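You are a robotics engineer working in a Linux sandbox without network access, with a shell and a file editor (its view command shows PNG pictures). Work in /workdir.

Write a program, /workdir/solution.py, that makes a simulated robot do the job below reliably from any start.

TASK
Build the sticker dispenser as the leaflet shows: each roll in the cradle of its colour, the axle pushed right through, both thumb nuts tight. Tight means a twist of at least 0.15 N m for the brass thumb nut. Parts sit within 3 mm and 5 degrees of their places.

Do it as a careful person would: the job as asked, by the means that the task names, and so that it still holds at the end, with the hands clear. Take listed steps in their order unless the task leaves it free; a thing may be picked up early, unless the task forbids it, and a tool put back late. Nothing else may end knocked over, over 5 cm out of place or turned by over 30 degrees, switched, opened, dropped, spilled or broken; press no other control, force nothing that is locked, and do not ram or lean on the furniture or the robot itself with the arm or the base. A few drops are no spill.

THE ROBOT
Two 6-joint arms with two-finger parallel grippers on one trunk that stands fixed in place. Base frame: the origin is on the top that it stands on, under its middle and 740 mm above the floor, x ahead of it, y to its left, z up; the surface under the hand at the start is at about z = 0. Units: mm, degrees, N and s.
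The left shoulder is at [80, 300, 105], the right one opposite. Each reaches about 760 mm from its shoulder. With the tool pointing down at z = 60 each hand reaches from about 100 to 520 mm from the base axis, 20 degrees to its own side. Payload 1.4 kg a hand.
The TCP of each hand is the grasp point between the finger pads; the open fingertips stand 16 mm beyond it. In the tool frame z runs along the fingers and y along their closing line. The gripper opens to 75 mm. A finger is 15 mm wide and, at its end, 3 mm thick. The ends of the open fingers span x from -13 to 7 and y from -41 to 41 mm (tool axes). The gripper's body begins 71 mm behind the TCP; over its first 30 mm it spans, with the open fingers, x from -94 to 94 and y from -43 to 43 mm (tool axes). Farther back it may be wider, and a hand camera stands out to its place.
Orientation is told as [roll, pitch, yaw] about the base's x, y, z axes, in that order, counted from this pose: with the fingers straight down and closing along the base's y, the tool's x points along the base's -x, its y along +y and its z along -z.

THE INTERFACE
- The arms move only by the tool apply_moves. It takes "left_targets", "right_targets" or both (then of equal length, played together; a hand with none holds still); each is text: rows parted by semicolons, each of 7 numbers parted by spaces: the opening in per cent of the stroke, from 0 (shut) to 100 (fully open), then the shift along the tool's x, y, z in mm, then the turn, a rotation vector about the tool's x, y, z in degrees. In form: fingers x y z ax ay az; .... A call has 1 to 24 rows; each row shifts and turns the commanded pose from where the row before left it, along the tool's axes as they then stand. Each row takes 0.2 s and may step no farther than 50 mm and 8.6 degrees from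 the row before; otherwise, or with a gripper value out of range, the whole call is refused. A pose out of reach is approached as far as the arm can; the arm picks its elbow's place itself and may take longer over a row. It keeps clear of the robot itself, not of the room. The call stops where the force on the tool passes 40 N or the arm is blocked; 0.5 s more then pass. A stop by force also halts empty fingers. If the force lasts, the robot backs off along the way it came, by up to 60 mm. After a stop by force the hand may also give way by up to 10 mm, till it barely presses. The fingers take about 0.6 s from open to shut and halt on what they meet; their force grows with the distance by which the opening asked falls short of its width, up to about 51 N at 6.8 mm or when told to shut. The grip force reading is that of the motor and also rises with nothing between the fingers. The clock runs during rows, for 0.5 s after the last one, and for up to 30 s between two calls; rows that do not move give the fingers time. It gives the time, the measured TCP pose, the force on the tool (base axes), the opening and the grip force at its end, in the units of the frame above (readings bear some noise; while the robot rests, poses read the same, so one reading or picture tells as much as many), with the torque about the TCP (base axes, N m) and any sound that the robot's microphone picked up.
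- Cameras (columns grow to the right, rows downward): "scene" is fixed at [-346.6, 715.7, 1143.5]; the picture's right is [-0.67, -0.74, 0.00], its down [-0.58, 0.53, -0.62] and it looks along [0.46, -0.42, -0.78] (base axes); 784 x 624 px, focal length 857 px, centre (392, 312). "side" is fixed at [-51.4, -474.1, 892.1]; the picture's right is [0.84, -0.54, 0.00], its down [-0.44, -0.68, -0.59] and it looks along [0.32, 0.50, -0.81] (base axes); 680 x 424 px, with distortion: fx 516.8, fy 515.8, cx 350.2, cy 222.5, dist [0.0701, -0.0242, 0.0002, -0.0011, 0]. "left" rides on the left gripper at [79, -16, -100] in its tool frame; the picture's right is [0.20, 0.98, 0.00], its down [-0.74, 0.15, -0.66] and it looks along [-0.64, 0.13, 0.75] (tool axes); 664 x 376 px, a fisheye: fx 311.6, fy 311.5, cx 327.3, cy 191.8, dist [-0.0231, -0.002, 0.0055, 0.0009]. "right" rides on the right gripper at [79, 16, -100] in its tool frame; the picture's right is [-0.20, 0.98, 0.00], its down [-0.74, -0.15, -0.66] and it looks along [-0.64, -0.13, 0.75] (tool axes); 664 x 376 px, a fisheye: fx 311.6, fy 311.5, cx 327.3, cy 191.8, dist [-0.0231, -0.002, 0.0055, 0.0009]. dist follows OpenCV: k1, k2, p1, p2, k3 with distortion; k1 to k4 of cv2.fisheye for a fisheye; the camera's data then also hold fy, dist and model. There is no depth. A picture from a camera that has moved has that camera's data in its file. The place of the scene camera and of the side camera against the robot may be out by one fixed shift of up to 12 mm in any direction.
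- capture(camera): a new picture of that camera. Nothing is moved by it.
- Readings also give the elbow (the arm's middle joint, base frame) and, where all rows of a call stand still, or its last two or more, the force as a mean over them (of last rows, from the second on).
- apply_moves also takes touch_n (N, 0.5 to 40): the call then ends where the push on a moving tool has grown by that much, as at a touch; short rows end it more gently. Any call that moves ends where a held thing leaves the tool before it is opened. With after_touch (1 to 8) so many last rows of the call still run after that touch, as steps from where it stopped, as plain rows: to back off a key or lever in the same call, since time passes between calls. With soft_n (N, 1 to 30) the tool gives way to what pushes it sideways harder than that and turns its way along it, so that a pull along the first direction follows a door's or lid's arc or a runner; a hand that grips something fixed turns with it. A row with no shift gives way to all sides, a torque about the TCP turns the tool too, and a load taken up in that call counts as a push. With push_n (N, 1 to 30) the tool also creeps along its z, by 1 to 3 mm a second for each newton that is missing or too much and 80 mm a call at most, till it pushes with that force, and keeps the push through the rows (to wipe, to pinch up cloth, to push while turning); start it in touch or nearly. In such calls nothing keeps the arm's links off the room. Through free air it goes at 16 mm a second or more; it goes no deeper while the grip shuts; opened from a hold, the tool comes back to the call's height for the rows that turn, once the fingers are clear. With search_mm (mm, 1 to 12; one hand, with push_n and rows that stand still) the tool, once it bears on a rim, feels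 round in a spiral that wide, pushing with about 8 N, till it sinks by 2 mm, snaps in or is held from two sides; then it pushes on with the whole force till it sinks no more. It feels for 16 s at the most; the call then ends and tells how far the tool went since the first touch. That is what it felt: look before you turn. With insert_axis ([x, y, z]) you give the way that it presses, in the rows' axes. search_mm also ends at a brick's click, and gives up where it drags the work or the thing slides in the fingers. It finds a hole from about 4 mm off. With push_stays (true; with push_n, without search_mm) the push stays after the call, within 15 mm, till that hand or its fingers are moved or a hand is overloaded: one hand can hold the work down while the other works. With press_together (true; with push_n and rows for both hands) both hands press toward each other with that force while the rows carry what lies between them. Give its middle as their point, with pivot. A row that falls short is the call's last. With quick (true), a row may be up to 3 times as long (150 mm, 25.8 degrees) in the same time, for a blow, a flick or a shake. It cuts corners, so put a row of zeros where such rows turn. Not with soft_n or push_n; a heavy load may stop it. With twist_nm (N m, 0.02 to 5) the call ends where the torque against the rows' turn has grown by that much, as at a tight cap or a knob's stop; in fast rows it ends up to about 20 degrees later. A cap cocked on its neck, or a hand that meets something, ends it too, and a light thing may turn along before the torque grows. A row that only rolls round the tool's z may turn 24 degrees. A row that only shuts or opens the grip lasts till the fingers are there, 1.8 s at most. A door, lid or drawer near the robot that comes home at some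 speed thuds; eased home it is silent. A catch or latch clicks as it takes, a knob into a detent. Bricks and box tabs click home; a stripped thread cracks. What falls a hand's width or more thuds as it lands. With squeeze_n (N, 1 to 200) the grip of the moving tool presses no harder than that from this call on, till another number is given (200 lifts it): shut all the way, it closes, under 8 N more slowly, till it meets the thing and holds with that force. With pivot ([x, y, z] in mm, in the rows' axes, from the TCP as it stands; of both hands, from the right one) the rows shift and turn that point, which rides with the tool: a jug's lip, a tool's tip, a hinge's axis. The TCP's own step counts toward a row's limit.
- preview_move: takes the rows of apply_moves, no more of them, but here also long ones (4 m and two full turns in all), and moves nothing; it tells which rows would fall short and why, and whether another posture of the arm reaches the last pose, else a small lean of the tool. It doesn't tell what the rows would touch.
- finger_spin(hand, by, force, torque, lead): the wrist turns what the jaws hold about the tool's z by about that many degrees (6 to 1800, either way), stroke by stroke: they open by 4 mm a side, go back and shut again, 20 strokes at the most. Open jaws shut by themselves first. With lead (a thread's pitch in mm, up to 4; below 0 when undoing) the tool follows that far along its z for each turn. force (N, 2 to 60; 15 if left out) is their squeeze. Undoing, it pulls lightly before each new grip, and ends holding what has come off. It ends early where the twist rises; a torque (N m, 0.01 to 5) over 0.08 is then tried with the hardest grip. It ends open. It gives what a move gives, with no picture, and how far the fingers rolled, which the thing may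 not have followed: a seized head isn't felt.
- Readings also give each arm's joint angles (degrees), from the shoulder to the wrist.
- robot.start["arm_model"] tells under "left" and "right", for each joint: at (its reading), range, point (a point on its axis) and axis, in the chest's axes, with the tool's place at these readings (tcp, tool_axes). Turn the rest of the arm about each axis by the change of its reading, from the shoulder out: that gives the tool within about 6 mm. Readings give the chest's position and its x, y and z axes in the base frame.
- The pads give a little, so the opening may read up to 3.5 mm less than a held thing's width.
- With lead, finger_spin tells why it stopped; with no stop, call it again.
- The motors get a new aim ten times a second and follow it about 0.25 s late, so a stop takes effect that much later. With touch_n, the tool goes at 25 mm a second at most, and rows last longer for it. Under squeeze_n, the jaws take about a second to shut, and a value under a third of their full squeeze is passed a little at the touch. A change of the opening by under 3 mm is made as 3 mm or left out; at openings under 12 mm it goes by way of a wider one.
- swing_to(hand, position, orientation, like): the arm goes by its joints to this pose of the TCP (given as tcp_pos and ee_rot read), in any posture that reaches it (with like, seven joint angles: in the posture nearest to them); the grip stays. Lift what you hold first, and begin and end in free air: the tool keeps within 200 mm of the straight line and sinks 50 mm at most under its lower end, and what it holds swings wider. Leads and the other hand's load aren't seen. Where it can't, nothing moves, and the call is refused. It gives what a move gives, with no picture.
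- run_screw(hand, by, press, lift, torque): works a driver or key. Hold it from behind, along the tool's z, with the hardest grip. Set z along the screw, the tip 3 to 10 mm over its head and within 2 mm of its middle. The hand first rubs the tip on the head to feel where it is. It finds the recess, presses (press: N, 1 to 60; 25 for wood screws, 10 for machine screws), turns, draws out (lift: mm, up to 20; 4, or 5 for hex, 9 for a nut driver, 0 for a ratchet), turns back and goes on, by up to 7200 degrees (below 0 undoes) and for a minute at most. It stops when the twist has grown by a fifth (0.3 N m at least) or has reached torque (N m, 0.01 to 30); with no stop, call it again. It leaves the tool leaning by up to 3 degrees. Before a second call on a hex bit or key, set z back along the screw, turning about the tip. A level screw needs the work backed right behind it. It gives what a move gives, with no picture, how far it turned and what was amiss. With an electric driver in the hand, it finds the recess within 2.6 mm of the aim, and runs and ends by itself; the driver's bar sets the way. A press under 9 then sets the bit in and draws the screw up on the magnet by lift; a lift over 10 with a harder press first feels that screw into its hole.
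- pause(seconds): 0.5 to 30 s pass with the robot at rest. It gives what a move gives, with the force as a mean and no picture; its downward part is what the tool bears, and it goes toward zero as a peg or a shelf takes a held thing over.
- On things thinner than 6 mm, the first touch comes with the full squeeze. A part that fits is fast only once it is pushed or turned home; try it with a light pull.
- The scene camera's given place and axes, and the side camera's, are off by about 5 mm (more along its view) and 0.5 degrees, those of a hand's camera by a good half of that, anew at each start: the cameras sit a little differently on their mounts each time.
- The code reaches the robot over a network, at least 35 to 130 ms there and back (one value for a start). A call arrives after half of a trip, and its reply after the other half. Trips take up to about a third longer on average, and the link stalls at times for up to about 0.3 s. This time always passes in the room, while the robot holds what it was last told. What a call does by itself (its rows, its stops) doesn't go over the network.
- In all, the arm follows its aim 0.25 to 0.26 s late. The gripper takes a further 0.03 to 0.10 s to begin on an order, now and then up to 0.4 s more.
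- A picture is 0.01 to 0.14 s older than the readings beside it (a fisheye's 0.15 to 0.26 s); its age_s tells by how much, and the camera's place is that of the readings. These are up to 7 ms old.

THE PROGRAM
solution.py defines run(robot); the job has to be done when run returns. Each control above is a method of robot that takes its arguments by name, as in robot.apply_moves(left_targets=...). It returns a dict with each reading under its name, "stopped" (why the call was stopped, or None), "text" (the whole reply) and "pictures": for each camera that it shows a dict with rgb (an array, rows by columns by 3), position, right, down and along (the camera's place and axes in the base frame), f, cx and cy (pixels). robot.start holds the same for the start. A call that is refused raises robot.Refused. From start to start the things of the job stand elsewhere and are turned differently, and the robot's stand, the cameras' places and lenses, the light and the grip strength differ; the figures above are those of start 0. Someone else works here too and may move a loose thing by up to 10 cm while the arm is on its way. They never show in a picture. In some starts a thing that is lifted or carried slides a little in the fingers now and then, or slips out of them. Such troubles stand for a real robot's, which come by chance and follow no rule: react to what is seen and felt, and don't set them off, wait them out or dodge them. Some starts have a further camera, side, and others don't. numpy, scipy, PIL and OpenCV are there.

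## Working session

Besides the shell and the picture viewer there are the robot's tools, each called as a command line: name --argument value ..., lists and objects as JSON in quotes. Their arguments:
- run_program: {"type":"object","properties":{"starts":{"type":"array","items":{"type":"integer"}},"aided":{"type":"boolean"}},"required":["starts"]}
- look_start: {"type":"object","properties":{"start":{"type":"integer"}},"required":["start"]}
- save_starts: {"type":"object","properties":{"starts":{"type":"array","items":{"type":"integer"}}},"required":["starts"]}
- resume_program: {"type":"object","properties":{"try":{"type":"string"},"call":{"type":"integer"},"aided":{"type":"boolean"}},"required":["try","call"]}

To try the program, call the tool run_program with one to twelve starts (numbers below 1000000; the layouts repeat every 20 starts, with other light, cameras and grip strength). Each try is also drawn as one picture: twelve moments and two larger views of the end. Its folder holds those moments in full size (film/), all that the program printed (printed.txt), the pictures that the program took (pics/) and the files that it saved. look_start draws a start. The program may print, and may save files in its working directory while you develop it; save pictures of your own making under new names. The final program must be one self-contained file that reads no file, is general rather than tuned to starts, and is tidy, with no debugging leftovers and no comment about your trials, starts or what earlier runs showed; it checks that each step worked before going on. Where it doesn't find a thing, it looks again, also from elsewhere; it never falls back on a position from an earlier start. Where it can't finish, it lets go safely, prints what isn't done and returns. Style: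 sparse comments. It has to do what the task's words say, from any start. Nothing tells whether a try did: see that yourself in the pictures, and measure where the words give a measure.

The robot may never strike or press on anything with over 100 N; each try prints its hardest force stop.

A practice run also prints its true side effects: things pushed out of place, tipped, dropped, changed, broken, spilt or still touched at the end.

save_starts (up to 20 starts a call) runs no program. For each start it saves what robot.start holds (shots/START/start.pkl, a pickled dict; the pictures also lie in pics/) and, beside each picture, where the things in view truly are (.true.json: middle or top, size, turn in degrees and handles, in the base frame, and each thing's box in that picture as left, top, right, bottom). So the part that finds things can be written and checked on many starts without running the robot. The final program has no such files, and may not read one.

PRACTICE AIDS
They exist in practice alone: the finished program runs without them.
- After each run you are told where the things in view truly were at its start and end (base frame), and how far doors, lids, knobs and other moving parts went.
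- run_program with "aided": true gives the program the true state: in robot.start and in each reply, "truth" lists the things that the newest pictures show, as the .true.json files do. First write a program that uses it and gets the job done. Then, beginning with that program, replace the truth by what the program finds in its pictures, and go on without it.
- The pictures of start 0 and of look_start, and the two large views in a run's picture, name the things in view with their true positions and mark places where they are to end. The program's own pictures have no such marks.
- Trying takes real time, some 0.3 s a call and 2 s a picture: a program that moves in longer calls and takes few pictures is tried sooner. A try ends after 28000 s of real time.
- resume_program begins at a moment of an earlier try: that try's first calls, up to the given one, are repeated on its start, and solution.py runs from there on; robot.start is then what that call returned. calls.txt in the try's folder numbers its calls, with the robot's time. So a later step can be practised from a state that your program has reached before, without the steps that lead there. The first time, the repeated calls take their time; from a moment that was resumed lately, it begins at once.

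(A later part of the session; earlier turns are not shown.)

```bash
cd /workdir && cat src/k_hands.py src/j_plan.py
```

```text
# ---------------------------------------------------------------- finding, taking and setting down

class Workshop(Scene):
    def nearer(self, place):
        """The arms, the one whose foot is nearer to the place first."""
        return sorted(self.arms, key=lambda arm: norm(act(self.belief.base(), FOOT[arm.side]) - place))

    def glance(self, points, distance, seen=None, **wishes):
        """A view of the points by whichever arm can give one, or None."""
        for arm in self.nearer(np.mean(points, axis=0)):
            try:
                self.park(self.other(arm))
                return self.inspect(arm, points, distance, seen, **wishes)
            except Trouble:
                continue
        return None

    def record(self, part, T, views=()):
        T = part.at_rest(T)
        part.T, part.last, part.near = T, T, T[:3, 3]
        for view in views:
            view.blockers = [b for b in view.blockers if b[0] is not part.shape] + [(part.shape, T, 0.7)]
            view.open = {}

    def refit(self, part, views, T=None):
        """Corrects the pose of a resting part; False if the views do not show it there."""
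        T = part.T if T is None else T
        frame = pose(T[:3, 3])
        sigma = (3, 3, 1, 1.5, 1.5, 4) if len(views) == 1 else (3, 3, 3, 4, 4, 4)
        poses = around(T, frame, (6, 6, 0, 0, 0, 9), (1.5, 1.5, 1, 1, 1, 3))
        merit = search(views, part.shape, poses, 1.2, 100) - 0.004 * norm(poses[:, :3, 3] - T[:3, 3])
        fits = [align(views, part.shape, T, sigma, frame, (4, 3, 2, 2), start) for start in (T, poses[merit.argmax()])]
        merit, fit = max(((rating(part, views, fit, True), fit) for fit in fits), key=lambda found: found[0])
        if merit > LIKELY:
            self.record(part, part.nearest_twin(fit.T, T), views)
        return merit > LIKELY

    def gauge(self, part, views):
        """Measures how far a part in the row leans or has slid; False if the views do not show it in its seat."""
        frame, give = pose(act(part.goal, part.pivot)), np.array(part.give)
        starts = [frame @ nudge(k * give * (give == give.max())) @ inv(frame) @ part.goal for k in part.slips]
        fit = max((align(views, part.shape, part.goal, give, frame, (4, 3, 2, 2), start) for start in starts), key=lambda f: f.lead)
        if fit.lead > 2:
            self.record(part, fit.T, views)
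        return fit.lead > 2

    def study(self, part, T, expected=False):
        """Looks closely from two sides at what seems to be the part."""
        seen = []
        views = [view for view in (self.glance(act(T, part.skin[::5]), 200, seen) for _ in range(2)) if view]
        if part.in_row(T) and views and self.gauge(part, views):
            return True
        mark = act(T, part.mark)
        as_it_was = [(T[:3, :3], T[2, 3] - floors(mark, 0.01)[0])]
        found = [match(part, views, mark, 9, as_it_was, (-6, 0, 6), expected), match(part, views, mark, 12, part.rests)]
        if isinstance(part, Bar):
            found.append(trace(part, views, mark))
        elif max(merit for merit, _ in found) < 1.3 * SURE:
            found.append(match(part, views, mark, 12, part.askew, (0, 6, 12, 20)))
        merit, T = max(found, key=lambda f: f[0])
        if merit > SURE:
            self.record(part, T if part.last is None else part.nearest_twin(T, part.last))
        return merit > SURE

    def find(self, part, views=()):
        """Searches ever farther from where the part was last known."""
        part.T, views, refuted = None, list(views), []
        if part.last is not None and self.study(part, part.last, True):
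            return True
        spots = sorted(box(np.linspace(-230, 190, 4), np.linspace(-400, 440, 6), [20]), key=lambda spot: norm(spot - part.near))
        near = part.near * (1, 1, 0) + 20 * Z
        for wanted, spot in [(1, near), (2, near)] + [(n, spot) for n in (1, 2) for spot in spots]:
            patch = spot + box((-75, 0, 75), (-75, 0, 75), [0])
            close = [view for view in views if norm(view.T[:3, 3] - spot) < 430]
            if sum(view.shows(patch).mean() > 0.75 for view in close) < wanted:
                view = self.glance(patch, 260, [unit(spot - view.T[:3, 3]) for view in close])
                if view is None:
                    continue
                views.append(view)
                close.append(view)
            elif part.colour:
                continue
            merit, T = detect(part, close[-3:], self.obstacles(), spot)
            if merit > LIKELY and all(norm(T[:3, 3] - place) > 10 for place in refuted):
                if self.study(part, T):
                    return True
                refuted.append(T[:3, 3])
        return False

    def fit_held(self, arm, views):
        """Finds how the part sits in the fingers, where it may have slid and tipped, and gives its pose."""
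        part, tool = arm.part, views[0].tool
        T, frame, sigma = tool @ arm.hold, tool @ pose((0, 0, 5)), (1, 0.4, 1.5, 0.5, 2, 0.5)

        def slid(starts, spans):
            guesses = []
            for start in starts:
                poses = around(start, frame, spans, (1, 1, 1, 1, 3, 1))
                slides, tilts = poses[:, :3, 3] - T[:3, 3], norm(turn_of(poses[:, :3, :3] @ T[:3, :3].T))
                odds = norm(slides * (0.004, 0.004, 0.002)) + 0.008 * np.maximum(slides[:, 2], 0) + 0.002 * tilts
                merits = search(views, part.shape, poses, 1.0, 120) - odds / len(starts) ** 0.5
                guesses.append((merits.max(), poses[merits.argmax()]))
            found = [align(views, part.shape, guess, sigma, frame, (3, 2, 2)) for _, guess in sorted(guesses, key=lambda g: -g[0])[:3]]
            return [fit for fit in found if arm.touches(inv(tool) @ fit.T)]

        def worth(fit):
            change = norm(gap(T, fit.T) * (1, 1, 1, 0.3, 0.3, 0.3))
            return fit.lead - min(7, 2.5 * change) - 0.15 * change

        fits = [align(views, part.shape, T, sigma, frame, (3, 2, 2)), *slid([T], (5, 0, 12, 0, 12, 0))]
        if max(fit.share for fit in fits) < 0.55:
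            fits += slid(around(up(T, -12), frame, (0, 0, 9, 0, 36, 0), (1, 1, 9, 1, 9, 1))[1:], (12, 0, 4, 0, 3, 0))
        fit = max(fits, key=worth)
        arm.sure = worth(fit) > 2
        if arm.sure:
            arm.hold = inv(tool) @ part.nearest_twin(fit.T, T)
        return tool @ arm.hold

    def see_held(self, arm, watched=False):
        return self.fit_held(arm, [self.look(hand) for hand in ([arm, self.other(arm)] if watched else [arm])])

    def watch(self, arm, points, along, poses):
        """Brings the other hand's camera to see points of the held part, clear of the poses that this will pass."""
        reserved = [arm.aim(T @ inv(arm.hold)) for T in poses]
        try:
            self.inspect(self.other(arm), points, 210, skip=arm.part.shape, along=along, reserved=reserved)
            return True
        except Trouble:
            self.park(self.other(arm))
            return False

    def pick(self, part, move, lift=25):
        arm, grip = move.arm, move.grip
        self.park(self.other(arm))
        part.T, arm.opening = move.start, grip.wide
        self.travel(arm, arm.aim(back(part.T @ grip.T, 42)))
        if not self.refit(part, [self.look(arm)]):
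            part.T = None
            raise Trouble(f'the {part.name} is not where it was')
        if not np.less(part.off(part.T, move.start), (4, 6)).all():
            raise Trouble(f'the {part.name} has moved')
        tool = part.T @ grip.T
        if arm.miss(back(tool, 42), 2, (0, 0, 0)) > 1:
            arm.line(back(tool, 30))
            arm.settle(back(tool, 30), (2, 2, 4), tries=1)
        arm.line(tool, rest=1)
        arm.line(tool) if arm.miss(tool, 2.5, (0, 0, 0)) > 1 else None
        slip = gap(np.eye(4), inv(arm.T) @ tool) * (1, 0, 1, 0, 1, 0)
        arm.set_opening(0, squeeze_n=part.squeeze)
        if not grip.width - min(4.5, grip.width / 2) < arm.width < grip.width + 2.5:
            part.T = None
            raise Trouble(f'the fingers did not close on the {part.name}')
        part.grip_width = arm.width
        arm.part, arm.grip, arm.hold = part, grip, nudge(slip) @ inv(grip.T)
        part.T = None
        if lift:
            lifted = up(arm.T, lift)
            arm.line(lifted)
            if lifted[2, 3] - arm.T[2, 3] > 10:
                arm.line(tool)
                self.release(arm)
                raise Trouble(f'the {part.name} does not come away')

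    def release(self, arm):
        part, arm.part = arm.part, None
        self.record(part, arm.T @ arm.hold)
        arm.set_opening(arm.grip.loose)
        arm.line(back(arm.T, 40), 8, rest=1)
        if not self.refit(part, [self.look(arm)]):
            part.T = None

    def pinch(self, part):
        """Closes the fingers on a seated part where it ought to stand, which rights and centres it, and lets go."""
        obstacles = self.obstacles(without=part)
        reaches = [Reach(self, arm, part, part.goal, True, obstacles, lambda tools: [], grips=part.pinches) for arm in self.arms]
        options = [(*reach.best(g), reach.arm, grip) for reach in reaches for g, grip in enumerate(part.pinches)]
        _, T, arm, grip = min(options, key=lambda option: option[0])
        if T is None:
            raise Trouble(f'no hand can set the {part.name} straight')
        tool = T @ grip.T
        arm.shunned.append(arm.aim(tool))
        self.park(self.other(arm))
        arm.opening = grip.wide
        self.travel(arm, arm.aim(back(tool, 42)))
        self.look(arm)
        arm.settle(back(tool, 20), (1.5, 0.8, 3))
        self.look(arm)
        arm.line(tool, rest=1)
        arm.set_opening(0, squeeze_n=7)
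        arm.set_opening(grip.wide)
        arm.line(back(tool, 42))
        self.record(part, part.goal)

    def bring(self, arm, T, within, points, watched=False):
        """Moves the held part in free air until the pictures show its points where they are at T."""
        arm.line(T @ inv(arm.hold))
        for _ in range(4):
            arm.settle(T @ inv(arm.hold), np.multiply(within, 0.85), act(arm.hold, points))
            if (abs(act(self.see_held(arm, watched), points) - act(T, points)) < within).all():
                return

    def leaving(self, arm, T):
        """The cost and the pose for leaving the part at T, as it now sits in the fingers."""
        return Reach(self, arm, arm.part, T, False, self.obstacles(), grips=[arm.grip.at(inv(arm.hold))]).best(0)

    def seat(self, arm, goal, heights, within, points=(0, 0, 0), watched=False, along=None, seated=(1.6, 1.6, 2.5)):
        """Lowers the held part into its seat from the first height, and from the second if it got below that."""
        self.travel(arm, arm.aim(up(goal, heights[0] + 12) @ inv(arm.hold)))
        now, watching, height = self.see_held(arm), False, heights[0]
        for attempt in range(5):
            if norm(turn_of((arm.hold @ arm.grip.T)[:3, :3])) > 8:
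                goal = self.leaving(arm, goal)[1]
                if goal is None:
                    raise Trouble(f'the {arm.part.name} has tipped in the fingers')
                self.travel(arm, arm.aim(up(goal, heights[0] + 12) @ inv(arm.hold)))
                arm.grip, height = arm.grip.at(inv(arm.hold)), heights[0]
            if not watching and (watched or attempt == 2 or not arm.sure):
                watching = self.watch(arm, act(now, arm.part.skin[::4]), along, [goal, up(goal, 70)])
                self.see_held(arm, watching)
            self.bring(arm, up(goal, height), within, points, watching)
            for wiggle in (False, True):
                pressed = up(goal, -3.5) @ inv(arm.hold)
                arm.shake(pressed, 1.3) if wiggle else arm.line(pressed, 4, rest=1)
                now = self.see_held(arm, watching)
                off = act(now, points) - act(goal, points)
                if (abs(off[..., :2]) < seated[:2]).all() and off[..., 2].max() < seated[2]:
                    return
                if off[..., 2].max() > 14:
                    break
            height = heights[int(off[..., 2].max() < heights[1] - 3)]
            arm.line(up(arm.T, max(3, height - off[..., 2].min())), 4)
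        raise Trouble(f'the {arm.part.name} does not sit down')


# ---------------------------------------------------------------- choosing hand and grip

def stretch(q):
    """The cost of a nearly straight elbow, at which the arm sags and misses most."""
    return (np.maximum(0, 60 - q[..., 2]) / 12) ** 2


class Reach:
    """How well an arm can take or leave a part at one place, for each of the part's grips."""

    def __init__(self, scene, arm, part, T, taking, obstacles, passing=lambda tools: [up(tools, 25)], extra=lambda tools: 0, grips=None):
        self.scene, self.arm, self.grips, self.taking, self.obstacles = scene, arm, grips or part.grips, taking, obstacles
        self.places = T @ part.twins
        tools = self.places[:, None] @ np.array([grip.T for grip in self.grips])
        self.qs, spares = scene.belief.readings(arm.side, np.array([tools, back(tools, 42), *passing(tools)]))
        spares = spares.min(0)
        lean = np.degrees(np.arccos(np.clip(-tools[..., 2, 2], -1, 1)))
        self.costs = (lean / 30) ** 2 + (np.maximum(0, 11 - spares) / 7) ** 2 + 0.2 * (self.qs[0, ..., 5] / 118) ** 2
        self.costs += stretch(self.qs[0]) * (0.4 if taking else 1) + extra(tools)
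        self.costs += sum(1.5 * np.exp(-(abs(self.qs[0] - q).max(-1) / 14) ** 2) for q in arm.shunned)
        self.costs[(spares < 1.5) | (lean > 80)] = np.inf
        self.known = {}

    def best(self, g):
        """The cost of grip g, with the part's pose that goes with it."""
        if g not in self.known:
            grip, best, least = self.grips[g], (np.inf, None), -1.5 * self.taking
            for k in np.argsort(self.costs[:, g])[:16]:
                if self.costs[k, g] >= best[0]:
                    break
                room = self.scene.clearance(self.arm, self.qs[0, k, g], self.obstacles, grip.width) if grip.width > 50 else FAR
                for q in [self.qs[0, k, g], self.qs[:2, k, g].mean(0), *self.qs[1:, k, g]]:
                    if room > least:
                        room = min(room, self.scene.clearance(self.arm, q, self.obstacles, grip.wide if self.taking else grip.loose))
                cost = self.costs[k, g] + (max(0, 5 - room) / 3) ** 2 + 4 * (room < 0)
                cost += max(0, 8 - own_room(self.arm.side, self.qs[0, k, g])) / 6
                if room > least and cost < best[0] and self.arm.allowed(self.qs[0, k, g]):
                    best = cost, self.places[k]
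            self.known[g] = best
        return self.known[g]


class Move:
    def __init__(self, cost=np.inf, arm=None, grip=None, start=None, end=None):
        self.cost, self.arm, self.grip, self.start, self.end, self.final = cost, arm, grip, start, end, True


def least_costs(take, leave):
    return take.costs.min(0) + leave.costs.min(0) + [grip.cost for grip in take.grips]


def link(take, leave, below=np.inf):
    """The cheapest move by one grip from one place to the other."""
    best, least = Move(), least_costs(take, leave)
    for g in np.argsort(least):
        if least[g] >= min(best.cost, below):
            break
        if take.best(g)[0] < np.inf:
            cost = take.best(g)[0] + leave.best(g)[0] + take.grips[g].cost
            if cost < best.cost:
                best = Move(cost, take.arm, take.grips[g], take.best(g)[1], leave.best(g)[1])
    return best


def plan(scene, part, goal, stations, detour=3.0, **ending):
    """The first move toward the goal, directly or by way of a station where the part is gripped anew."""
    obstacles = scene.obstacles(without=part)
    takes = [Reach(scene, arm, part, part.T, True, obstacles) for arm in scene.arms]
    ends = [Reach(scene, arm, part, goal, False, obstacles, **ending) for arm in scene.arms]
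    move = min((link(take, end) for take, end in zip(takes, ends)), key=lambda m: m.cost)
    cost, relays = move.cost, []
    for station in stations if cost > detour + 0.5 else ():
        leaves = [Reach(scene, arm, part, station, False, obstacles) for arm in scene.arms]
        for (take, leave), (again, end) in itertools.product(zip(takes, leaves), zip(leaves, ends)):
            again = copy.copy(again)
            again.taking, again.known = True, {}
            relays.append((least_costs(take, leave).min() + least_costs(again, end).min() + detour, take, leave, again, end))
    for least, take, leave, again, end in sorted(relays, key=lambda r: r[0])[:40]:
        if least < cost - 0.2:
            first = link(take, leave, cost - detour)
            both = first.cost + detour + (link(again, end, cost - detour - first.cost).cost if first.arm else 0)
            if both < cost:
                move, cost, first.final = first, both, False
    if move.arm is None and relays:
        move = min((link(take, leave) for _, take, leave, _, _ in relays[::2]), key=lambda m: m.cost)
        move.final = False
    if move.arm is None:
        raise Trouble(f'no hand can bring the {part.name} to its place')
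    return move
```

```bash
cd /workdir && cat src/g_parts.py src/f_arm.py
```

```text
# ---------------------------------------------------------------- the parts and the ways to hold them

OVER = pose(R=turn(180 * X))


class Grip:
    """A tool pose in a part's frame, with the point `at` between the pads, `depth` short of the fingertips."""

    def __init__(self, R, at, depth, width, wide, loose, cost=0.0):
        self.T = pose(np.asarray(at) - R @ (0, 0, 15.3 - depth), R)
        self.depth, self.width, self.wide, self.loose, self.cost = depth, width, wide, loose, cost

    def at(self, T):
        other = copy.copy(self)
        other.T = T
        return other


def spins(axis, step, flip=None):
    turns = turn(np.outer(np.arange(0, 360, step), axis))
    return poses_of((0, 0, 0), turns if flip is None else np.vstack([turns, turns @ turn(180 * flip)]))


def across(lean, yaw=90):
    """Fingers closing along x, leaning along y."""
    return turn(X * lean) @ attitude(0, 0, yaw)


def lying(tilt, height, step, last=180):
    """Ways to rest on a level top: tilted about x, turned about the vertical, the middle so high above it."""
    return [(turn(Z * yaw) @ turn(X * tilt), height) for yaw in range(0, last, step)]


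class Part:
    """T is the pose where the part rests, or None while it is unknown or in a hand; last is where it was last known to rest."""
    axis, colour, squeeze, rests, askew, pinches, slips = None, None, 200, (), (), (), (0, -0.7, 0.7, -1.4, 1.4)
    mark, pivot, tolerance, play = np.zeros(3), np.zeros(3), (2.4, 4.5), np.ones(3)

    def __init__(self, name, near, goal, colour=None):
        self.name, self.near, self.goal, self.colour = name, np.asarray(near, float), goal, colour or self.colour
        self.shape = copy.copy(self.shape)
        self.T = self.last = self.grip_width = None

    def nearest_twin(self, T, like):
        """Of the poses that look the same as T, the one that is turned most like another."""
        twins = T @ self.twins
        T = twins[np.einsum('kij,ij->k', twins[:, :3, :3], like[:3, :3]).argmax()]
        if self.axis is not None:
            T = T @ pose(R=turn(self.axis * (turn_of(T[:3, :3].T @ like[:3, :3]) @ self.axis)))
        return T

    def off(self, T, goal):
        T = self.nearest_twin(T, goal)
        return norm((act(T, self.mark) - act(goal, self.mark)) * self.play), norm(gap(goal, T)[3:])

    def in_row(self, T):
        return bool(self.pinches) and all(np.less(self.off(T, self.goal), (4.5, 10))) and abs(T - self.goal)[2, 3] < 1.5

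    def at_rest(self, T):
        return T

    def home(self):
        return self.T is not None and all(np.less(self.off(self.T, self.goal), self.tolerance))


class Plate(Part):
    shape, skin, twins, size = PLATE, PLATE.skin(6), spins(Z, 180), 3
    rests, tolerance = lying(90, 1.5, 10, 360) + lying(0, 24, 10), (2.2, 3.2)
    pivot, give = -20 * Z, (0.7, 0.4, 0.3, 5, 0.3, 0.5)
    pinches = [Grip(attitude(0, lean, 0), (36.5 - lean / 10, 0, lean / 10 - 6), 5, 3, 22, 22) for lean in (0, 10, 20, 30)]
    grips = [Grip(attitude(0, lean, 0), (0, 0, 13), depth, 3, 22, 16, (11 - depth) / 3)
             for lean in range(-50, 51, 10) for depth in (11, 5)]


class Roll(Part):
    shape, skin, twins, size, axis, squeeze = ROLL, ROLL.skin(7), spins(Y, 15, Z), 22, Y, 25
    rests, tolerance, play = lying(0, 27.5, 15) + lying(90, 11, 180), (2.1, 3.5), np.array([0.6, 1, 0.6])
    give, pinches = (1, 2.5, 0.7, 2, 0.3, 2), [Grip(DOWN, (0, 0, 27.5), 8, 22, 32.5, 32.5)]
    askew = lying(20, 29, 20, 360) + lying(45, 27, 30, 360) + lying(70, 20, 60, 360)
    grips = [Grip(across(lean), across(lean) @ (0.5 + depth / 4, 0, 0), depth, 55, 73, 64, (17 - depth) / 5)
             for lean in range(-60, 61, 10) for depth in (17, 14, 11, 7)]
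    grips += [Grip(DOWN, (0, 0, 20), 12, 22, 38, 29, 4.0)]


class Axle(Part):
    shape, skin, twins, size, axis, colour = AXLE, AXLE.skin(7), spins(Y, 10), 8, Y, 'red'
    rests, mark, tip, give, slack = lying(-1.5, 7, 4, 360), -112 * Y, 123 * Y, (1, 5, 0.8, 0.3, 0.1, 0.4), 1.6
    slips = np.arange(1.4, -8, -0.7)
    grips = [Grip(across(lean, yaw), (0, y, 0), depth, 19.6, 36, 32, abs(y + 112) / 6 + (12 - depth) / 4)
             for lean in range(-50, 51, 10) for yaw in (90, -90) for y in (-112, -115) for depth in (12, 8)]
    grips += [Grip(across(lean, yaw), (0, -15, 0), depth, 7.7, 26, 22, (13 - depth) / 5)
              for lean in range(-40, 41, 20) for yaw in (90, -90) for depth in (13, 6)]

    def knob_on_line(self, T):
        x, y, z = act(T, self.mark)
        return SLOTS[0] - 235 < y < SLOTS[0] and np.hypot(x, z - AXLE_LEVEL) < 12

    def in_row(self, T):
        if T is None:
            return False
        x, y, z = act(T, self.tip)
        return self.knob_on_line(T) or SLOTS[0] - 3 < y < SLOTS[-1] + 40 and np.hypot(x, z - AXLE_LEVEL) < 16 and T[1, 1] > 0.98

    def at_rest(self, T):
        """Only the plates can hold the knob on the row's line, and they hide the shaft."""
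        return pose(act(T, self.mark) - self.mark, self.nearest_twin(self.goal, T)[:3, :3]) if self.knob_on_line(T) else T

    def home(self):
        """The first plate, if it stands upright, keeps the knob from going too far."""
        return self.in_row(self.T) and (self.T - self.goal)[1, 3] > -self.slack


class Bar(Part):
    shape, skin, twins, colour = BAR, BAR.skin(7), spins(Z, 180, Y), 'steel'
    grips = [Grip(across(lean), (0, y, 0), depth, 20, 38, 28, abs(y) / 40 + (12 - depth) / 5)
             for lean in range(-40, 41, 10) for y in (0, -30, 30) for depth in (12, 2)]
    grips += [Grip(turn(Y * 90) @ across(lean), (0, 0, 0), 2, 4.6, 24, 22, 1.0) for lean in range(-40, 41, 10)]


class Nut(Part):
    """Its two faces look alike, but the thread takes only one way up; z is the face that is thought to belong on top."""
    shape, skin, twins, size, axis, colour, squeeze = NUT, NUT.skin(4), spins(Z, 15), 12, Z, 'brass', 25
    rests, tolerance, strokes, tight = lying(0, 6, 180) + lying(90, 11, 20), (2.8, 8.0), 0, False
    askew = lying(20, 9, 45, 360) + lying(45, 12, 30, 360) + lying(70, 12, 30, 360)
    grips = [Grip(attitude(0, lean, 0), (0, 0, 0), 4.5 - abs(lean) / 15, 22, 40, 34) for lean in range(-50, 51, 10)]
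    grips += [Grip(attitude(0, lean, 0), (0, 0, 0), 5, 22, 38, 32, 2.0) for lean in (-90, -80, -65, 65, 80)]
    grips += [Grip(attitude(0, lean, 0), attitude(0, lean, 0) @ (4, 0, 0), 0.5, 22, 38, 32, 2.0) for lean in (-55, -45)]
    grips += [Grip(attitude(0, lean, 0), (0, 0, 0), -abs(lean) / 30, 22, 32, 30, 2.5) for lean in range(-45, 46, 15)]
    grips += [Grip(attitude(0, lean, 0), (0, 0, 0), 2.5, 22, 30, 29, 3.5) for lean in (-90, -80, -65, 65, 80)]
    grips += [grip.at(OVER @ grip.T) for grip in grips]

    def nearest_twin(self, T, like):
        return super().nearest_twin(T @ OVER if T[:3, 2] @ like[:3, 2] < -0.3 else T, like)

    def height(self):
        return (self.T - self.goal)[2, 3]

    def started(self):
        return self.T is not None and norm((self.T - self.goal)[:2, 3]) < 7 and -4 < self.height() < 12 and self.T[2, 2] > 0.88

    def home(self):
        return self.tight and super().home()


# ---------------------------------------------------------------- one arm

class Trouble(Exception):
    """A step did not work; the caller may look again and retry."""


class Dropped(Trouble):
    pass


class Arm:
    STROKE = 75.5
    SHAKE = np.array([1, 1, -1, 1, -1, 1])

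    def __init__(self, robot, side, belief):
        self.robot, self.side, self.belief = robot, side, belief
        s = 1 if side == 'left' else -1
        axes = np.array([(0.2029 * s, 0.9792, 0), (-0.7385, 0.153 * s, -0.6566), (-0.643, 0.1333 * s, 0.7542)]).T
        self.mount = pose((78.6, -16.3 * s, -100), Rotation.from_matrix(axes).as_matrix())
        self.fingers = [(build_finger(way, way != s), way) for way in (1, -1)]
        self.finger_skins = [(np.vstack([finger.skin(3.5, 10, 16), HEEL * (1, way, 1)]), way) for finger, way in self.fingers]
        self.palm_skin = np.vstack([PALM.skin(16), CAMERA_BODY.skin(14)])
        self.droop = np.zeros(6)
        self.heading = np.zeros(6)
        self.q = None
        self.note(robot.start)
        self.lens = {**robot.start['pictures'][side], 'rgb': np.zeros_like(robot.start['pictures'][side]['rgb'])}
        self.command, self.opening = self.reading, self.width
        self.part = self.grip = self.hold = None
        self.sure, self.shunned = True, []
        self.balance = np.ones(3)

    def note(self, reply):
        self.reply = reply
        self.reading = pose(reply[self.side + '_tcp_pos'], attitude(*reply[self.side + '_ee_rot']))
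        self.width = reply[self.side + '_width']
        q = joints(self.side, self.reading)
        if self.q is not None:
            self.belief.drift(self.side, abs(q - self.q))
            self.droop *= np.exp(-abs(q - self.q).max() / 25)
        self.q = q

    @property
    def T(self):
        return self.belief.frames(self.side, self.q)[-1]

    def aim(self, T):
        return self.belief.readings(self.side, T)[0]

    def solids(self, T, width):
        return [(finger, T @ pose((0, way * width / 2, 0))) for finger, way in self.fingers] + [(PALM, T)]

    def skin(self, width, load=False):
        """Points on the hand and on what it holds, and the extra berth that each needs."""
        hand = np.vstack([skin + (0, way * width / 2, 0) for skin, way in self.finger_skins] + [self.palm_skin])
        held = act(self.hold, self.part.skin) if load and self.part else np.zeros((0, 3))
        return np.vstack([hand, held]), np.r_[np.clip(-(hand[:, 2] + 25) / 12, 0, 5), np.zeros(len(held))]

    def _send(self, poses, **options):
        """Plays the poses; True if the twist given among the options ended the move."""
        for first in range(0, len(poses), 24):
            rows = []
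            for T in poses[first:first + 24]:
                step = gap(np.eye(4), inv(self.command) @ T).round(4)
                self.command = self.command @ nudge(step)
                rows.append(self.row(step))
            try:
                self.note(self.robot.apply_moves(**{self.side + '_targets': ';'.join(rows)}, **options))
                halt = self.reply['stopped'] or ('out of reach' if 'out of reach' in self.reply['text'] else None)
            except self.robot.Refused as refusal:
                halt = str(refusal)
            short = gap(self.command, self.reading)
            if halt:
                self.command, self.heading = self.reading, np.zeros(6)
            if self.part and not self.holding():
                raise Dropped(f'the {self.part.name} slipped out')
            if halt and 'twist_nm' in options and 'torque grew' in halt:
                return True
            if halt == 'out of reach' and norm(short[:3]) < 10 and norm(short[3:]) < 5:
                self.sync()
            elif halt:
                raise Trouble(f'the {self.side} arm halted: {halt}')
        return False

    def holding(self):
        return self.width > self.part.grip_width - max(1.2, min(6, self.part.grip_width / 3))

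    def touches(self, hold):
        """Whether the pads would touch the part if it sat in the hand like this."""
        x, y, z = act(hold, self.part.skin).T
        return ((abs(y) > self.width / 2 - 2) & (abs(z - 2) < 16) & (x < 9) & (x > z - 24)).any()

    @staticmethod
    def lag(q):
        """By how much friction holds each joint behind its command."""
        return np.array([0.22, 0.51 + 0.06 * abs(Belief.loads(q)[0]), 0.54, 0.37, 0.34, 0.37])

    def drive(self, qs, **options):
        poses, last = [], self.command
        for q in qs:
            sag = np.eye(6)[1] * (0.04 * Belief.loads(q)[0] + 0.15 * bool(self.part))
            T = chain(self.side, np.clip(q - sag - self.droop, LOWEST - 1, HIGHEST + 1))[-1]
            step = gap(last, T)
            n = int(max(norm(step[:3]) / 49, norm(step[3:]) / 8.5)) + 1
            poses += [moved(last, step * (k + 1) / n) for k in range(n)]
            last = T
        return self._send(poses, **options)

    def follow(self, qs, rest=0):
        """Goes through the joint readings, leading each joint by what its friction holds back."""
        led, last = [], self.q
        for q in qs:
            self.heading = np.clip(self.heading + (q - last) / 0.35, -1, 1)
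            led.append(q + self.lag(q) * self.heading)
            last = q
        self.drive(led + led[-1:] * rest)

    def line(self, T, pace=6.0, rest=0):
        """A straight move at so many millimetres a row."""
        start = self.T
        step = gap(start, T)
        shares = eased(max(norm(step[:3]) / pace, norm(step[3:]) / 4))
        self.follow([self.aim(moved(start, step * share)) for share in shares], rest)

    def shake(self, T, size=1.0, rows=12):
        """Swings the command about T less and less, which leaves each joint in the middle of its friction."""
        q = self.aim(T)
        sizes = np.r_[np.linspace(2.3 * size, 0.4, rows - 1) * (-1.0) ** np.arange(rows - 1), 0]
        self.drive([q + s * self.SHAKE * (self.lag(q) + 0.05) for s in sizes])
        self.belief.drift(self.side, np.array([0.5, 0, 0, 0, 0, 0]))
        self.heading = np.zeros(6)
        return q - self.q

    def miss(self, T, within, points):
        """How far the tool's points are from where they are at T, in units of the tolerance."""
        return max((abs(act(T, points) - act(self.T, points)) / within).max(), norm(gap(self.T, T)[3:]) / 1.2)

    def settle(self, T, within, points=(0, 0, 0), tries=3):
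        """Brings the tool to T in free air."""
        if self.miss(T, np.maximum(within, 3), points) > 1:
            self.line(T)
        for _ in range(tries):
            if self.miss(T, within, points) > 1:
                self.droop = np.clip(self.droop - 0.5 * self.shake(T), -1.5, 1.5)

    def sync(self):
        """Relative moves let the robot's commanded pose stray from the one kept here; a swing on the spot sets it anew."""
        rot = Rotation.from_matrix(self.command[:3, :3] @ DOWN).as_euler('xyz', degrees=True)
        with contextlib.suppress(self.robot.Refused):
            self.note(self.robot.swing_to(hand=self.side, position=self.command[:3, 3].tolist(), orientation=rot.tolist(),
                                          like=self.reply[self.side + '_joint angles']))

    def row(self, step):
        return ' '.join(f'{v:.4f}' for v in (min(100, 100 * self.opening / self.STROKE), *step))

    def preview(self, qs):
        """What the robot says of a way through the joint readings."""
        poses = [self.command] + [chain(self.side, q)[-1] for q in qs[::-1][::len(qs) // 24 + 1][::-1]]
        rows = [self.row(gap(np.eye(4), inv(A) @ B)) for A, B in zip(poses, poses[1:])]
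        try:
            return self.robot.preview_move(**{self.side + '_targets': ';'.join(rows)})['text']
        except self.robot.Refused:
            return ''

    def allowed(self, q):
        """Close to its own body, only the robot can tell whether it would go there."""
        text = self.preview([q]) if own_room(self.side, q) < 8 else ''
        return 'fall short' not in text or 'another posture' in text

    def set_opening(self, width, **options):
        self.opening = min(width, self.STROKE)
        self._send([self.command] * 2, **options)


def eased(rows):
    """Shares of the way after each row, for a move that speeds up and slows down."""
    n = int(np.ceil(rows + 1.2))
    speeds = np.minimum(np.minimum(np.arange(n) + 0.8, n - np.arange(n) - 0.4), 2)
    return np.cumsum(speeds) / speeds.sum()
```

```bash
cd /workdir && export OMP_NUM_THREADS=1 && cat dev/axstat.py | head -40; python dev/axstat.py 29 2>&1 | cut -c1-200 | head -70
```

```text
import re,glob,sys
for f in sorted(glob.glob('/workdir/runs/*/printed.txt')):
    run=f.split('/')[-2]
    if int(run[:3])<int(sys.argv[1]): continue
    t=open(f).read()
    if 'PLAN axle' not in t: continue
    t=t[t.index('PLAN axle'):]; t=t[:t.find('REVIEW')]
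    out=[]
    for l in t.split('\n'):
        if l.startswith('PLAN'): out.append('|'+' '.join(l.split()[2:6:2])+('F' if 'final' in l else 'V'))
        if l.startswith('  watch'): out.append('W' if 'True' in l else 'n')
        if l.startswith('Trying'): out.append('!')
        m=re.match(r'    line err \[(.*?)\]',l)
        if m and float(m[1].split()[1])<-4.5: out.append('.')
    print(run,int(run.split('start')[1])%20,''.join(out)[:200])
029_start100 0 |right 5.1FW
029_start66 6 |right 1.0FW
029_start68 8 |left 1.9Fn..n....n.....!nnnnnnn|left 5.1Fn.....n.....n....!nn|right 5.1FW
029_start72 12 |left 1.8FW.W...W..
029_start76 16 |right 0.3FW
029_start77 17 |right 2.0FW
029_start78 18 |right 1.0FW
029_start79 19 |right 5.0FW
029_start83 3 |right 5.0FW
029_start84 4 |left 4.6FW..n...W
029_start85 5 |left 3.6FW.|left 0.1F
029_start95 15 |right 5.1FW
```

```bash
cd /workdir && cat src/i_scene.py
```

```text
# ---------------------------------------------------------------- the scene: what stands where, and getting about in it

PARKED = {'left': np.array([20.0, -20, 95, 80, 0, 0]), 'right': np.array([-20.0, -20, 95, 80, 0, 0])}
STAND = Shape().solid(box((24, 96), (200, 400), (-3, 3))).solid(box((24, 96), (-400, -200), (-3, 3)))
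STAND = STAND.solid(lathe((0, 0, 0), Z, [(0, 60), (45, 60)], 16)).solid(lathe((0, 0, 0), Z, [(45, 38), (90, 38)], 12)).done()
BOARD_COLOUR = np.array([1.08, 1.02, 0.90])
LEANS = np.array([attitude(r, p, 0) @ turn(Z * y) for r in range(-45, 46, 15) for p in range(-45, 46, 15) for y in range(0, 360, 30)])
AIMS = [(unit(np.array([-0.42, side, 0.9])), far, cost + 1.5 * abs(side))
        for side in (0, 0.6, -0.6) for far, cost in ((1, 0), (1.25, 0.6), (1.55, 1.5))]
FAR, CRUISE = 30.0, 78.0
DETOURS = [(0, 0), (110, 0), (135, 0), (160, 0), (200, 0), (160, 50), (240, 0), (220, 70), (160, -50), (220, -80), (280, 100), (160, -130)]


def back(T, by):
    return T @ pose((0, 0, -by))


def up(T, by):
    return shifted(T, Z * by)


def limbs(frames):
    shoulder, elbow, wrist, hand = frames[1:5, :3, 3]
    return [(frames[0, :3, 3] * (1, 1, 0), frames[0, :3, 3], 38), (shoulder, elbow, 36), (elbow, wrist, 38), (wrist, hand, 36)]


class Obstacles:
    def __init__(self, solids, rods=(), balls=None):
        self.planes, corners, self.rods, self.balls = [], [], rods, balls
        for shape, T in solids:
            for (planes, _, _), faces in zip(shape.solids, shape.faces):
                self.planes.append(planes @ inv(T))
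                corners.append(act(T, faces.reshape(-1, 3)))
        self.low, self.high = np.array([c.min(0) for c in corners]), np.array([c.max(0) for c in corners])

    def clearance(self, points, berth=0.0):
        reach = FAR + np.max(berth)
        room, low, high = np.full(len(points), reach), self.low - reach, self.high + reach
        for k in np.flatnonzero(((low < points.max(0)) & (high > points.min(0))).all(1)):
            near = np.flatnonzero(((points > low[k]) & (points < high[k])).all(1))
            room[near] = np.minimum(room[near], (points[near] @ self.planes[k][:, :3].T + self.planes[k][:, 3]).max(1))
        for a, b, radius in self.rods:
            room = np.minimum(room, off_segment(points, a, b) - radius)
        return min(FAR, (room - berth).min())


class Scene:
    def __init__(self, robot):
        self.robot, self.belief = robot, Belief()
        self.arms = [Arm(robot, side, self.belief) for side in ('left', 'right')]
        self.parts, self.board = [], np.eye(4)

    def other(self, arm):
        return self.arms[arm is self.arms[0]]

    def obstacles(self, arm=None, without=None, reserved=()):
        """All that stands about; if an arm is named, also its partner, as it stands and at the reserved readings."""
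        base = self.belief.base()
        solids = [(BASE, np.eye(4)), (BOARD, self.board), (ROOM, self.board), (STAND, base)]
        solids += [(p.shape, p.T) for p in self.parts if p.T is not None and p is not without]
        rods = [(act(base, (0, 0, 85)), act(base, (-100, 0, 900)), 30)]
        if arm is None:
            return Obstacles(solids, rods)
        partner = self.other(arm)
        for q in (partner.q, *reserved):
            frames = self.belief.frames(partner.side, q)
            solids += partner.solids(frames[-1], partner.width) + [(CAMERA_BODY, frames[-1])]
            solids += [(partner.part.shape, frames[-1] @ partner.hold)] if partner.part else []
            rods += limbs(frames)
        return Obstacles(solids, rods, np.vstack([body(partner.side, q) for q in (partner.q, *reserved)]))

    def clearance(self, arm, q, obstacles, width, load=False):
        frames = self.belief.frames(arm.side, q)
        points, berth = arm.skin(width, load)
        points = act(frames[-1], points)
        links = np.vstack([np.linspace(a, b, 6) for a, b, _ in limbs(frames)[2:]])
        room = min(0.65 * (own_room(arm.side, q) + 14), obstacles.clearance(points, berth), obstacles.clearance(links, 38))
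        if obstacles.balls is not None:
            own = body(arm.side, q)[:, None]
            room = min(room, (norm(own[..., :3] - obstacles.balls[:, :3]) - own[..., 3] - obstacles.balls[:, 3]).min() - 22)
        return room

    # ------------------------------------------------------------ travel

    def _raised(self, arm, q, level, pull):
        T = chain(arm.side, q)[-1]
        inward = unit((FOOT[arm.side] - T[:3, 3]) * (1, 1, 0))
        T = shifted(T, Z * max(0, level - T[2, 3]) + inward * pull)
        return np.clip(joints(arm.side, T), LOWEST + 2, HIGHEST - 2)

    @staticmethod
    def _rows(arm, a, b):
        tools = [chain(arm.side, q)[-1] for q in np.linspace(a, b, 5)]
        steps = np.array([gap(A, B) for A, B in zip(tools, tools[1:])])
        return 4 * max(norm(steps[:, :3]).max() / 38, norm(steps[:, 3:]).max() / 7.6)

    def _slack(self, arm, probes, obstacles, want):
        """By how much a way keeps clearer than it must; near its ends it may come as close as they do."""
        width = arm.width if arm.part else max(arm.width, arm.opening)
        rooms = np.array([self.clearance(arm, q, obstacles, width, True) for q in probes])
        tools = np.array([self.belief.frames(arm.side, q)[-1] for q in probes])
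        lows = placed(tools, arm.skin(width, True)[0][::3])[..., 2].min(1)
        needs, floor = want, CRUISE
        for end in (0, -1):
            way = tools[:, :3, 3] - tools[end, :3, 3]
            needs = np.minimum(needs, rooms[end] + 0.15 * norm(way) - 2)
            floor = np.minimum(floor, lows[end] + 0.7 * norm(way[:, :2]) - 25)
        return min((rooms - needs).min(), (lows - floor).min() / 10)

    def way(self, arm, q, want=14.0):
        """The lowest way to the joint readings that keeps clear of everything, or None."""
        obstacles, ways = self.obstacles(arm), []
        for level, pull in DETOURS:
            stops = [arm.q, self._raised(arm, arm.q, level, pull), self._raised(arm, q, level, pull), q]
            legs = [(a, b, self._rows(arm, a, b)) for a, b in zip(stops, stops[1:]) if abs(a - b).max() > 0.05]
            if not legs:
                return [q]
            probes = np.vstack([np.linspace(a, b, int(rows * 2.5) + 2) for a, b, rows in legs])
            slack = self._slack(arm, probes, obstacles, want)
            way = [a + (b - a) * share for a, b, rows in legs for share in eased(rows)]
            if slack > 4 - want and (self.parked(self.other(arm)) or 'other arm' not in arm.preview(way)):
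                ways.append((slack, way))
                if slack > 0:
                    break
        return max(ways, key=lambda way: way[0])[1] if ways else None

    def travel(self, arm, q):
        arm.sync()
        way = self.way(arm, q)
        if way is None:
            raise Trouble(f'there is no free way for the {arm.side} arm')
        arm.follow(way, rest=2)

    @staticmethod
    def parked(arm):
        return abs(arm.q - PARKED[arm.side]).max() < 5

    def park(self, arm):
        if not self.parked(arm):
            self.travel(arm, PARKED[arm.side])

    # ------------------------------------------------------------ looking

    def blockers(self, arm=None, T=None, width=None):
        """What hides things, with the arm's hand at T."""
        found = [(BASE, np.eye(4), -0.2), (BOARD, self.board, -0.2), (ROOM, self.board, 0.0)]
        found += [(p.shape, p.T, 0.7) for p in self.parts if p.T is not None]
        for hand in self.arms:
            own = hand is arm
            at = T if own else hand.T
            found += [(shape, S, 1.2 if own else 3.0) for shape, S in hand.solids(at, width if own and width else hand.width)]
            found += [] if own else [(CAMERA_BODY, at, 5.0)]
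            found += [(hand.part.shape, at @ hand.hold, 1.0)] if hand.part else []
        return found

    def place_view(self, view, arm, T):
        view.T, view.tool, view.blockers = T @ arm.mount, T, self.blockers(arm, T)

    def snap(self, arm):
        view = View(self.robot.capture(camera=arm.side)['pictures'][arm.side])
        self.place_view(view, arm, arm.T)
        view.balance = arm.balance
        return view

    def look(self, arm):
        view = self.snap(arm)
        self.localise(view, arm)
        return view

    def localise(self, view, arm, guess=None):
        """Corrects the hand's pose by the edges of base and board in its picture.

        Where a free fit explains the picture clearly better than the belief allows, the belief is loosened.
        """
        kit, doubt = BASE.beside(BOARD, self.board), self.belief.doubt(arm.side, arm.q)[1]
        shift, tilt = np.sqrt([np.linalg.eigvalsh(part)[-1] for part in (doubt[:3, :3], doubt[3:, 3:])])
        starts = [np.eye(4) if guess is None else guess]
        fit = align([view], kit, np.eye(4), doubt, view.tool, (5, 4, 3, 2, 2), starts[0])
        span = np.clip(2.5 * (tilt + shift / 4), 3.5 * (fit.share < 0.6), 8)
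        if span > 1.6:
            poses = around(starts[0], view.T, (0, 0, 8, span, span, max(1.5, 2 * tilt)), (1, 1, 8, 0.5, 0.5, 1.5))
            starts.append(poses[search([view], kit, poses, 2, 200).argmax()])
        loose = doubt + np.diag([5, 5, 5, 2, 2, 2]) ** 2
        free = max((align([view], kit, np.eye(4), loose, view.tool, (6, 6, 5, 5, 4, 3, 2, 2), start) for start in starts), key=lambda f: f.share)
        if guess is None and self.follow_base(view, free):
            self.place_view(view, arm, arm.T)
            return self.localise(view, arm, free.T)
        for loosened in range(5):
            if free.share < max(0.5, fit.share * (1.04 + 8 / (fit.count + 1))):
                break
            if loosened:
                self.belief.loosen(arm.side, 0.004 * 4 ** loosened)
            fit = align([view], kit, np.eye(4), self.belief.doubt(arm.side, arm.q)[1], view.tool, (4, 3, 2, 2), free.T)
        view.located = fit.share > 0.45 and fit.count > 30
        if view.located:
            self.belief.learn(arm.side, arm.q, inv(fit.T) @ view.tool, fit.spread)
            self.place_view(view, arm, inv(fit.T) @ view.tool)
            arm.balance = self.white_balance(view)
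        return fit

    def base_slip(self, view, joint):
        """The board's step, seen from the base, where base and board fit the view clearly better apart; else None.

        The parts on the base have some play, so a short step must also show in the edges of the bare base.
        """
        base = [(BASE, np.eye(4))]
        load = [(part.shape, part.T) for part in self.parts if part.T is not None and on_base(part.T[:3, 3])]
        bare, laden, board = (view.sketch(things) for things in (base, base + load, [(BOARD, self.board)]))
        fits, gains, loose, flat = [], [], (8, 8, 5, 2, 2, 4), [0, 1, 5]
        for sketch in (laden, board):
            if view.extent(sketch) < 220:
                return None
            fit = align([view], sketch, joint.T, loose, np.eye(4), (4, 3, 2, 2))
            if fit.share < 0.5:
                poses = around(joint.T, joint.T, (16, 16, 0, 0, 0, 7), (2, 2, 1, 1, 1, 1))
                start = poses[search([view], sketch, poses, 2, 200).argmax()]
                fit = max(fit, align([view], sketch, start, loose, np.eye(4), (4, 3, 2, 2)), key=lambda f: f.share)
            fits.append(fit)
            gains.append(fit.share - align([view], sketch, joint.T, (0.01,) * 6, None, (2,)).share)
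        weights, step = np.linalg.inv(fits[0].spread + fits[1].spread)[flat], np.zeros(6)
        step[flat] = np.linalg.solve(weights[:, flat], weights @ gap(np.eye(4), inv(fits[0].T) @ fits[1].T))
        length = norm(step * (1, 1, 0, 0, 0, 2))
        if min(fit.share for fit in fits) < 0.5 or max(gains) < 0.15 or length < 1.2:
            return None
        for sketch in (laden, bare) if length < 7 else (laden,):
            slid, *kept = (align([view], sketch.beside(board, S), T, loose, np.eye(4), (3, 2, 2))
                           for S, T in ((nudge(step), fits[0].T), (np.eye(4), fits[0].T), (np.eye(4), joint.T)))
            if slid.count < max(fit.count for fit in kept) + 12 + 0.04 * slid.shown:
                return None
        return step

    def follow_base(self, view, joint):
        """If the base has slid, keeps the frame with it by shifting all else the other way."""
        step = self.base_slip(view, joint)
        if step is not None:
            self.board = nudge(step) @ self.board
            self.belief.unsettle(step)
            for part in self.parts:
                if part.T is not None and not on_base(part.T[:3, 3]):
                    part.T = part.last = nudge(step) @ part.T
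        return step is not None

    @staticmethod
    def white_balance(view):
        points = box(np.arange(-130, 171, 15), np.arange(-430, 431, 15), [BOARD_TOP + 0.5])
        colours = view.colours(view.pixels(points[view.shows(points)]))
        if len(colours) > 30:
            board = np.median(colours / (colours.mean(1, keepdims=True) + 1e-3), axis=0)
            view.balance, view.tints = np.clip(BOARD_COLOUR / board, 0.75, 1.3), {}
        return view.balance

    def calibrate_camera(self, arm, views):
        """Finds how the camera sits on the hand from the outlines of the fingers."""
        fingers = Shape()
        for finger, way in arm.fingers:
            for faces, look in zip(finger.faces, (DARK, DARK, None)):
                fingers.solid(np.unique(faces.reshape(-1, 3), axis=0) + (0, way * arm.width / 2, 0), look, 1.2)
        fingers.rows = [row for row in fingers.rows if (fingers.corners[list(row[:2]), 2] != KNUCKLE).any()]
        views = [copy.copy(view) for view in views]
        for view in views:
            view.T, view.blockers = arm.mount, [(PALM, pose((4, 0, 5)), 0.0)]
        poses = around(np.eye(4), np.eye(4), (12, 12, 12, 0, 0, 0), (2, 1, 2, 1, 1, 1))
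        start = poses[search(views, fingers.done(), poses, 2.5, 150).argmax()]
        fit = align(views, fingers, np.eye(4), (3, 3, 3, 0.25, 0.25, 0.25), arm.mount, (6, 4, 3, 2, 2), start)
        if fit.share > 0.55:
            arm.mount = inv(fit.T) @ arm.mount
        return fit

    def viewpoints(self, arm, points, distance, seen, skip=None, along=None, reserved=()):
        """Yields joint readings from which the arm's camera shows the points, the best first, with the line of sight.

        The line is unlike those already seen along, and as near as may be to the axis `along`.
        """
        points = np.asarray(points, float).reshape(-1, 3)
        turns = np.vstack([LEANS] * len(AIMS))
        sights = np.vstack([LEANS @ aim for aim, _, _ in AIMS])
        ranges, costs = (np.repeat([aim[k] for aim in AIMS], len(LEANS)) for k in (1, 2))
        stand = poses_of(points.mean(0) - sights * distance * ranges[:, None] - turns @ arm.mount[:3, 3], turns)
        qs, spares = self.belief.readings(arm.side, stand)
        costs = costs + 2 * (1 + sights[:, 2]) + 2 * (1 + turns[:, 2, 2]) + abs(qs - arm.q).max(1) / 100
        for direction in seen:
            costs += 3 * np.clip(1 - norm(sights - direction) / 0.6, 0, 1)
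        if along is not None:
            costs += 7 * np.maximum(0.7 - abs(sights @ along), 0)
        usable = np.flatnonzero((spares > 3) & (stand[:, 2, 3] > CRUISE + 20))
        obstacles, probe, rated = self.obstacles(arm, reserved=reserved), View(arm.lens), []
        for k in [*usable[np.argsort(costs[usable])[:900]], None]:
            while rated and (k is None or rated[0][0] <= costs[k]):
                best = heapq.heappop(rated)[1]
                yield qs[best], sights[best]
            if k is not None and self.clearance(arm, qs[k], obstacles, arm.opening, True) > 20:
                probe.T, probe.blockers = stand[k] @ arm.mount, self.blockers(arm, stand[k], arm.opening)
                heapq.heappush(rated, (costs[k] + 8 * (1 - probe.shows(points, skip).mean()), k))

    def face(self, arm, points, distance, seen=None, **wishes):
        arm.opening, seen, barred = arm.STROKE, [] if seen is None else seen, []
        arm.sync()
        for q, sight in self.viewpoints(arm, points, distance, seen, **wishes):
            if any(abs(q - other).max() < 20 for other in barred):
                continue
            way = self.way(arm, q)
            if way is not None:
                seen.append(sight)
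                return arm.follow(way, rest=2)
            barred.append(q)
            if len(barred) > 7:
                break
        raise Trouble(f'the {arm.side} arm has no place to look from')

    def inspect(self, arm, points, distance, seen=None, **wishes):
        self.face(arm, points, distance, seen, **wishes)
        return self.look(arm)

    # ------------------------------------------------------------ finding the kit

    @staticmethod
    def spot_cradles(view):
        """The kit's pose as the view shows it, by the row of coloured cradles, or None."""
        xs, ys, step, best = np.arange(-240, 241, 2.0), np.arange(-420, 421, 2.0), 2, (0, None)
        for yaw in range(-24, 25, 4):
            R = turn(Z * yaw)
            pixels = view.pixels(np.stack(np.meshgrid(xs, ys, [34.0], indexing='ij'), -1)[:, :, 0] @ R.T)
            total = 0
            for colour, y in CRADLES.items():
                tint = view.colours(pixels, view.tint(colour)) * view.inside(pixels)
                tint = cv2.blur(cv2.dilate(tint, np.ones((3, 3))), (11, 9))
                total += np.minimum(*(np.roll(tint, (-x // step, -round(y / step)), (0, 1)) for x in (18, -18)))
            i, j = np.unravel_index(total.argmax(), total.shape)
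            best = max(best, (total[i, j], pose(R @ (xs[i], ys[j], 0), R)), key=lambda b: b[0])
        return best[1] if best[0] > 2.6 else None

    def orient(self, arm, first):
        """Calibrates the arm's camera and finds the kit with it."""
        seen = []
        views = [View(self.robot.start['pictures'][arm.side])] if arm.width > 74 else []
        for y in (0, 0, 110, -110, 0):
            spots = box((-30, 30), (y - 100, y, y + 100), [WEDGE_TOP + 5])
            self.face(arm, spots, 300 if first else 250, seen)
            view = self.snap(arm)
            views.append(view)
            if self.calibrate_camera(arm, views).share <= 0.55:
                continue
            self.place_view(view, arm, arm.T)
            kit = self.spot_cradles(view)
            if kit is not None and first:
                self.belief.kit = self.belief.kit @ kit
                self.place_view(view, arm, arm.T)
                kit = np.eye(4)
            if kit is not None:
                self.localise(view, arm, kit)
                if view.located:
                    return view
        raise Trouble(f'the {arm.side} camera does not find the base')
```

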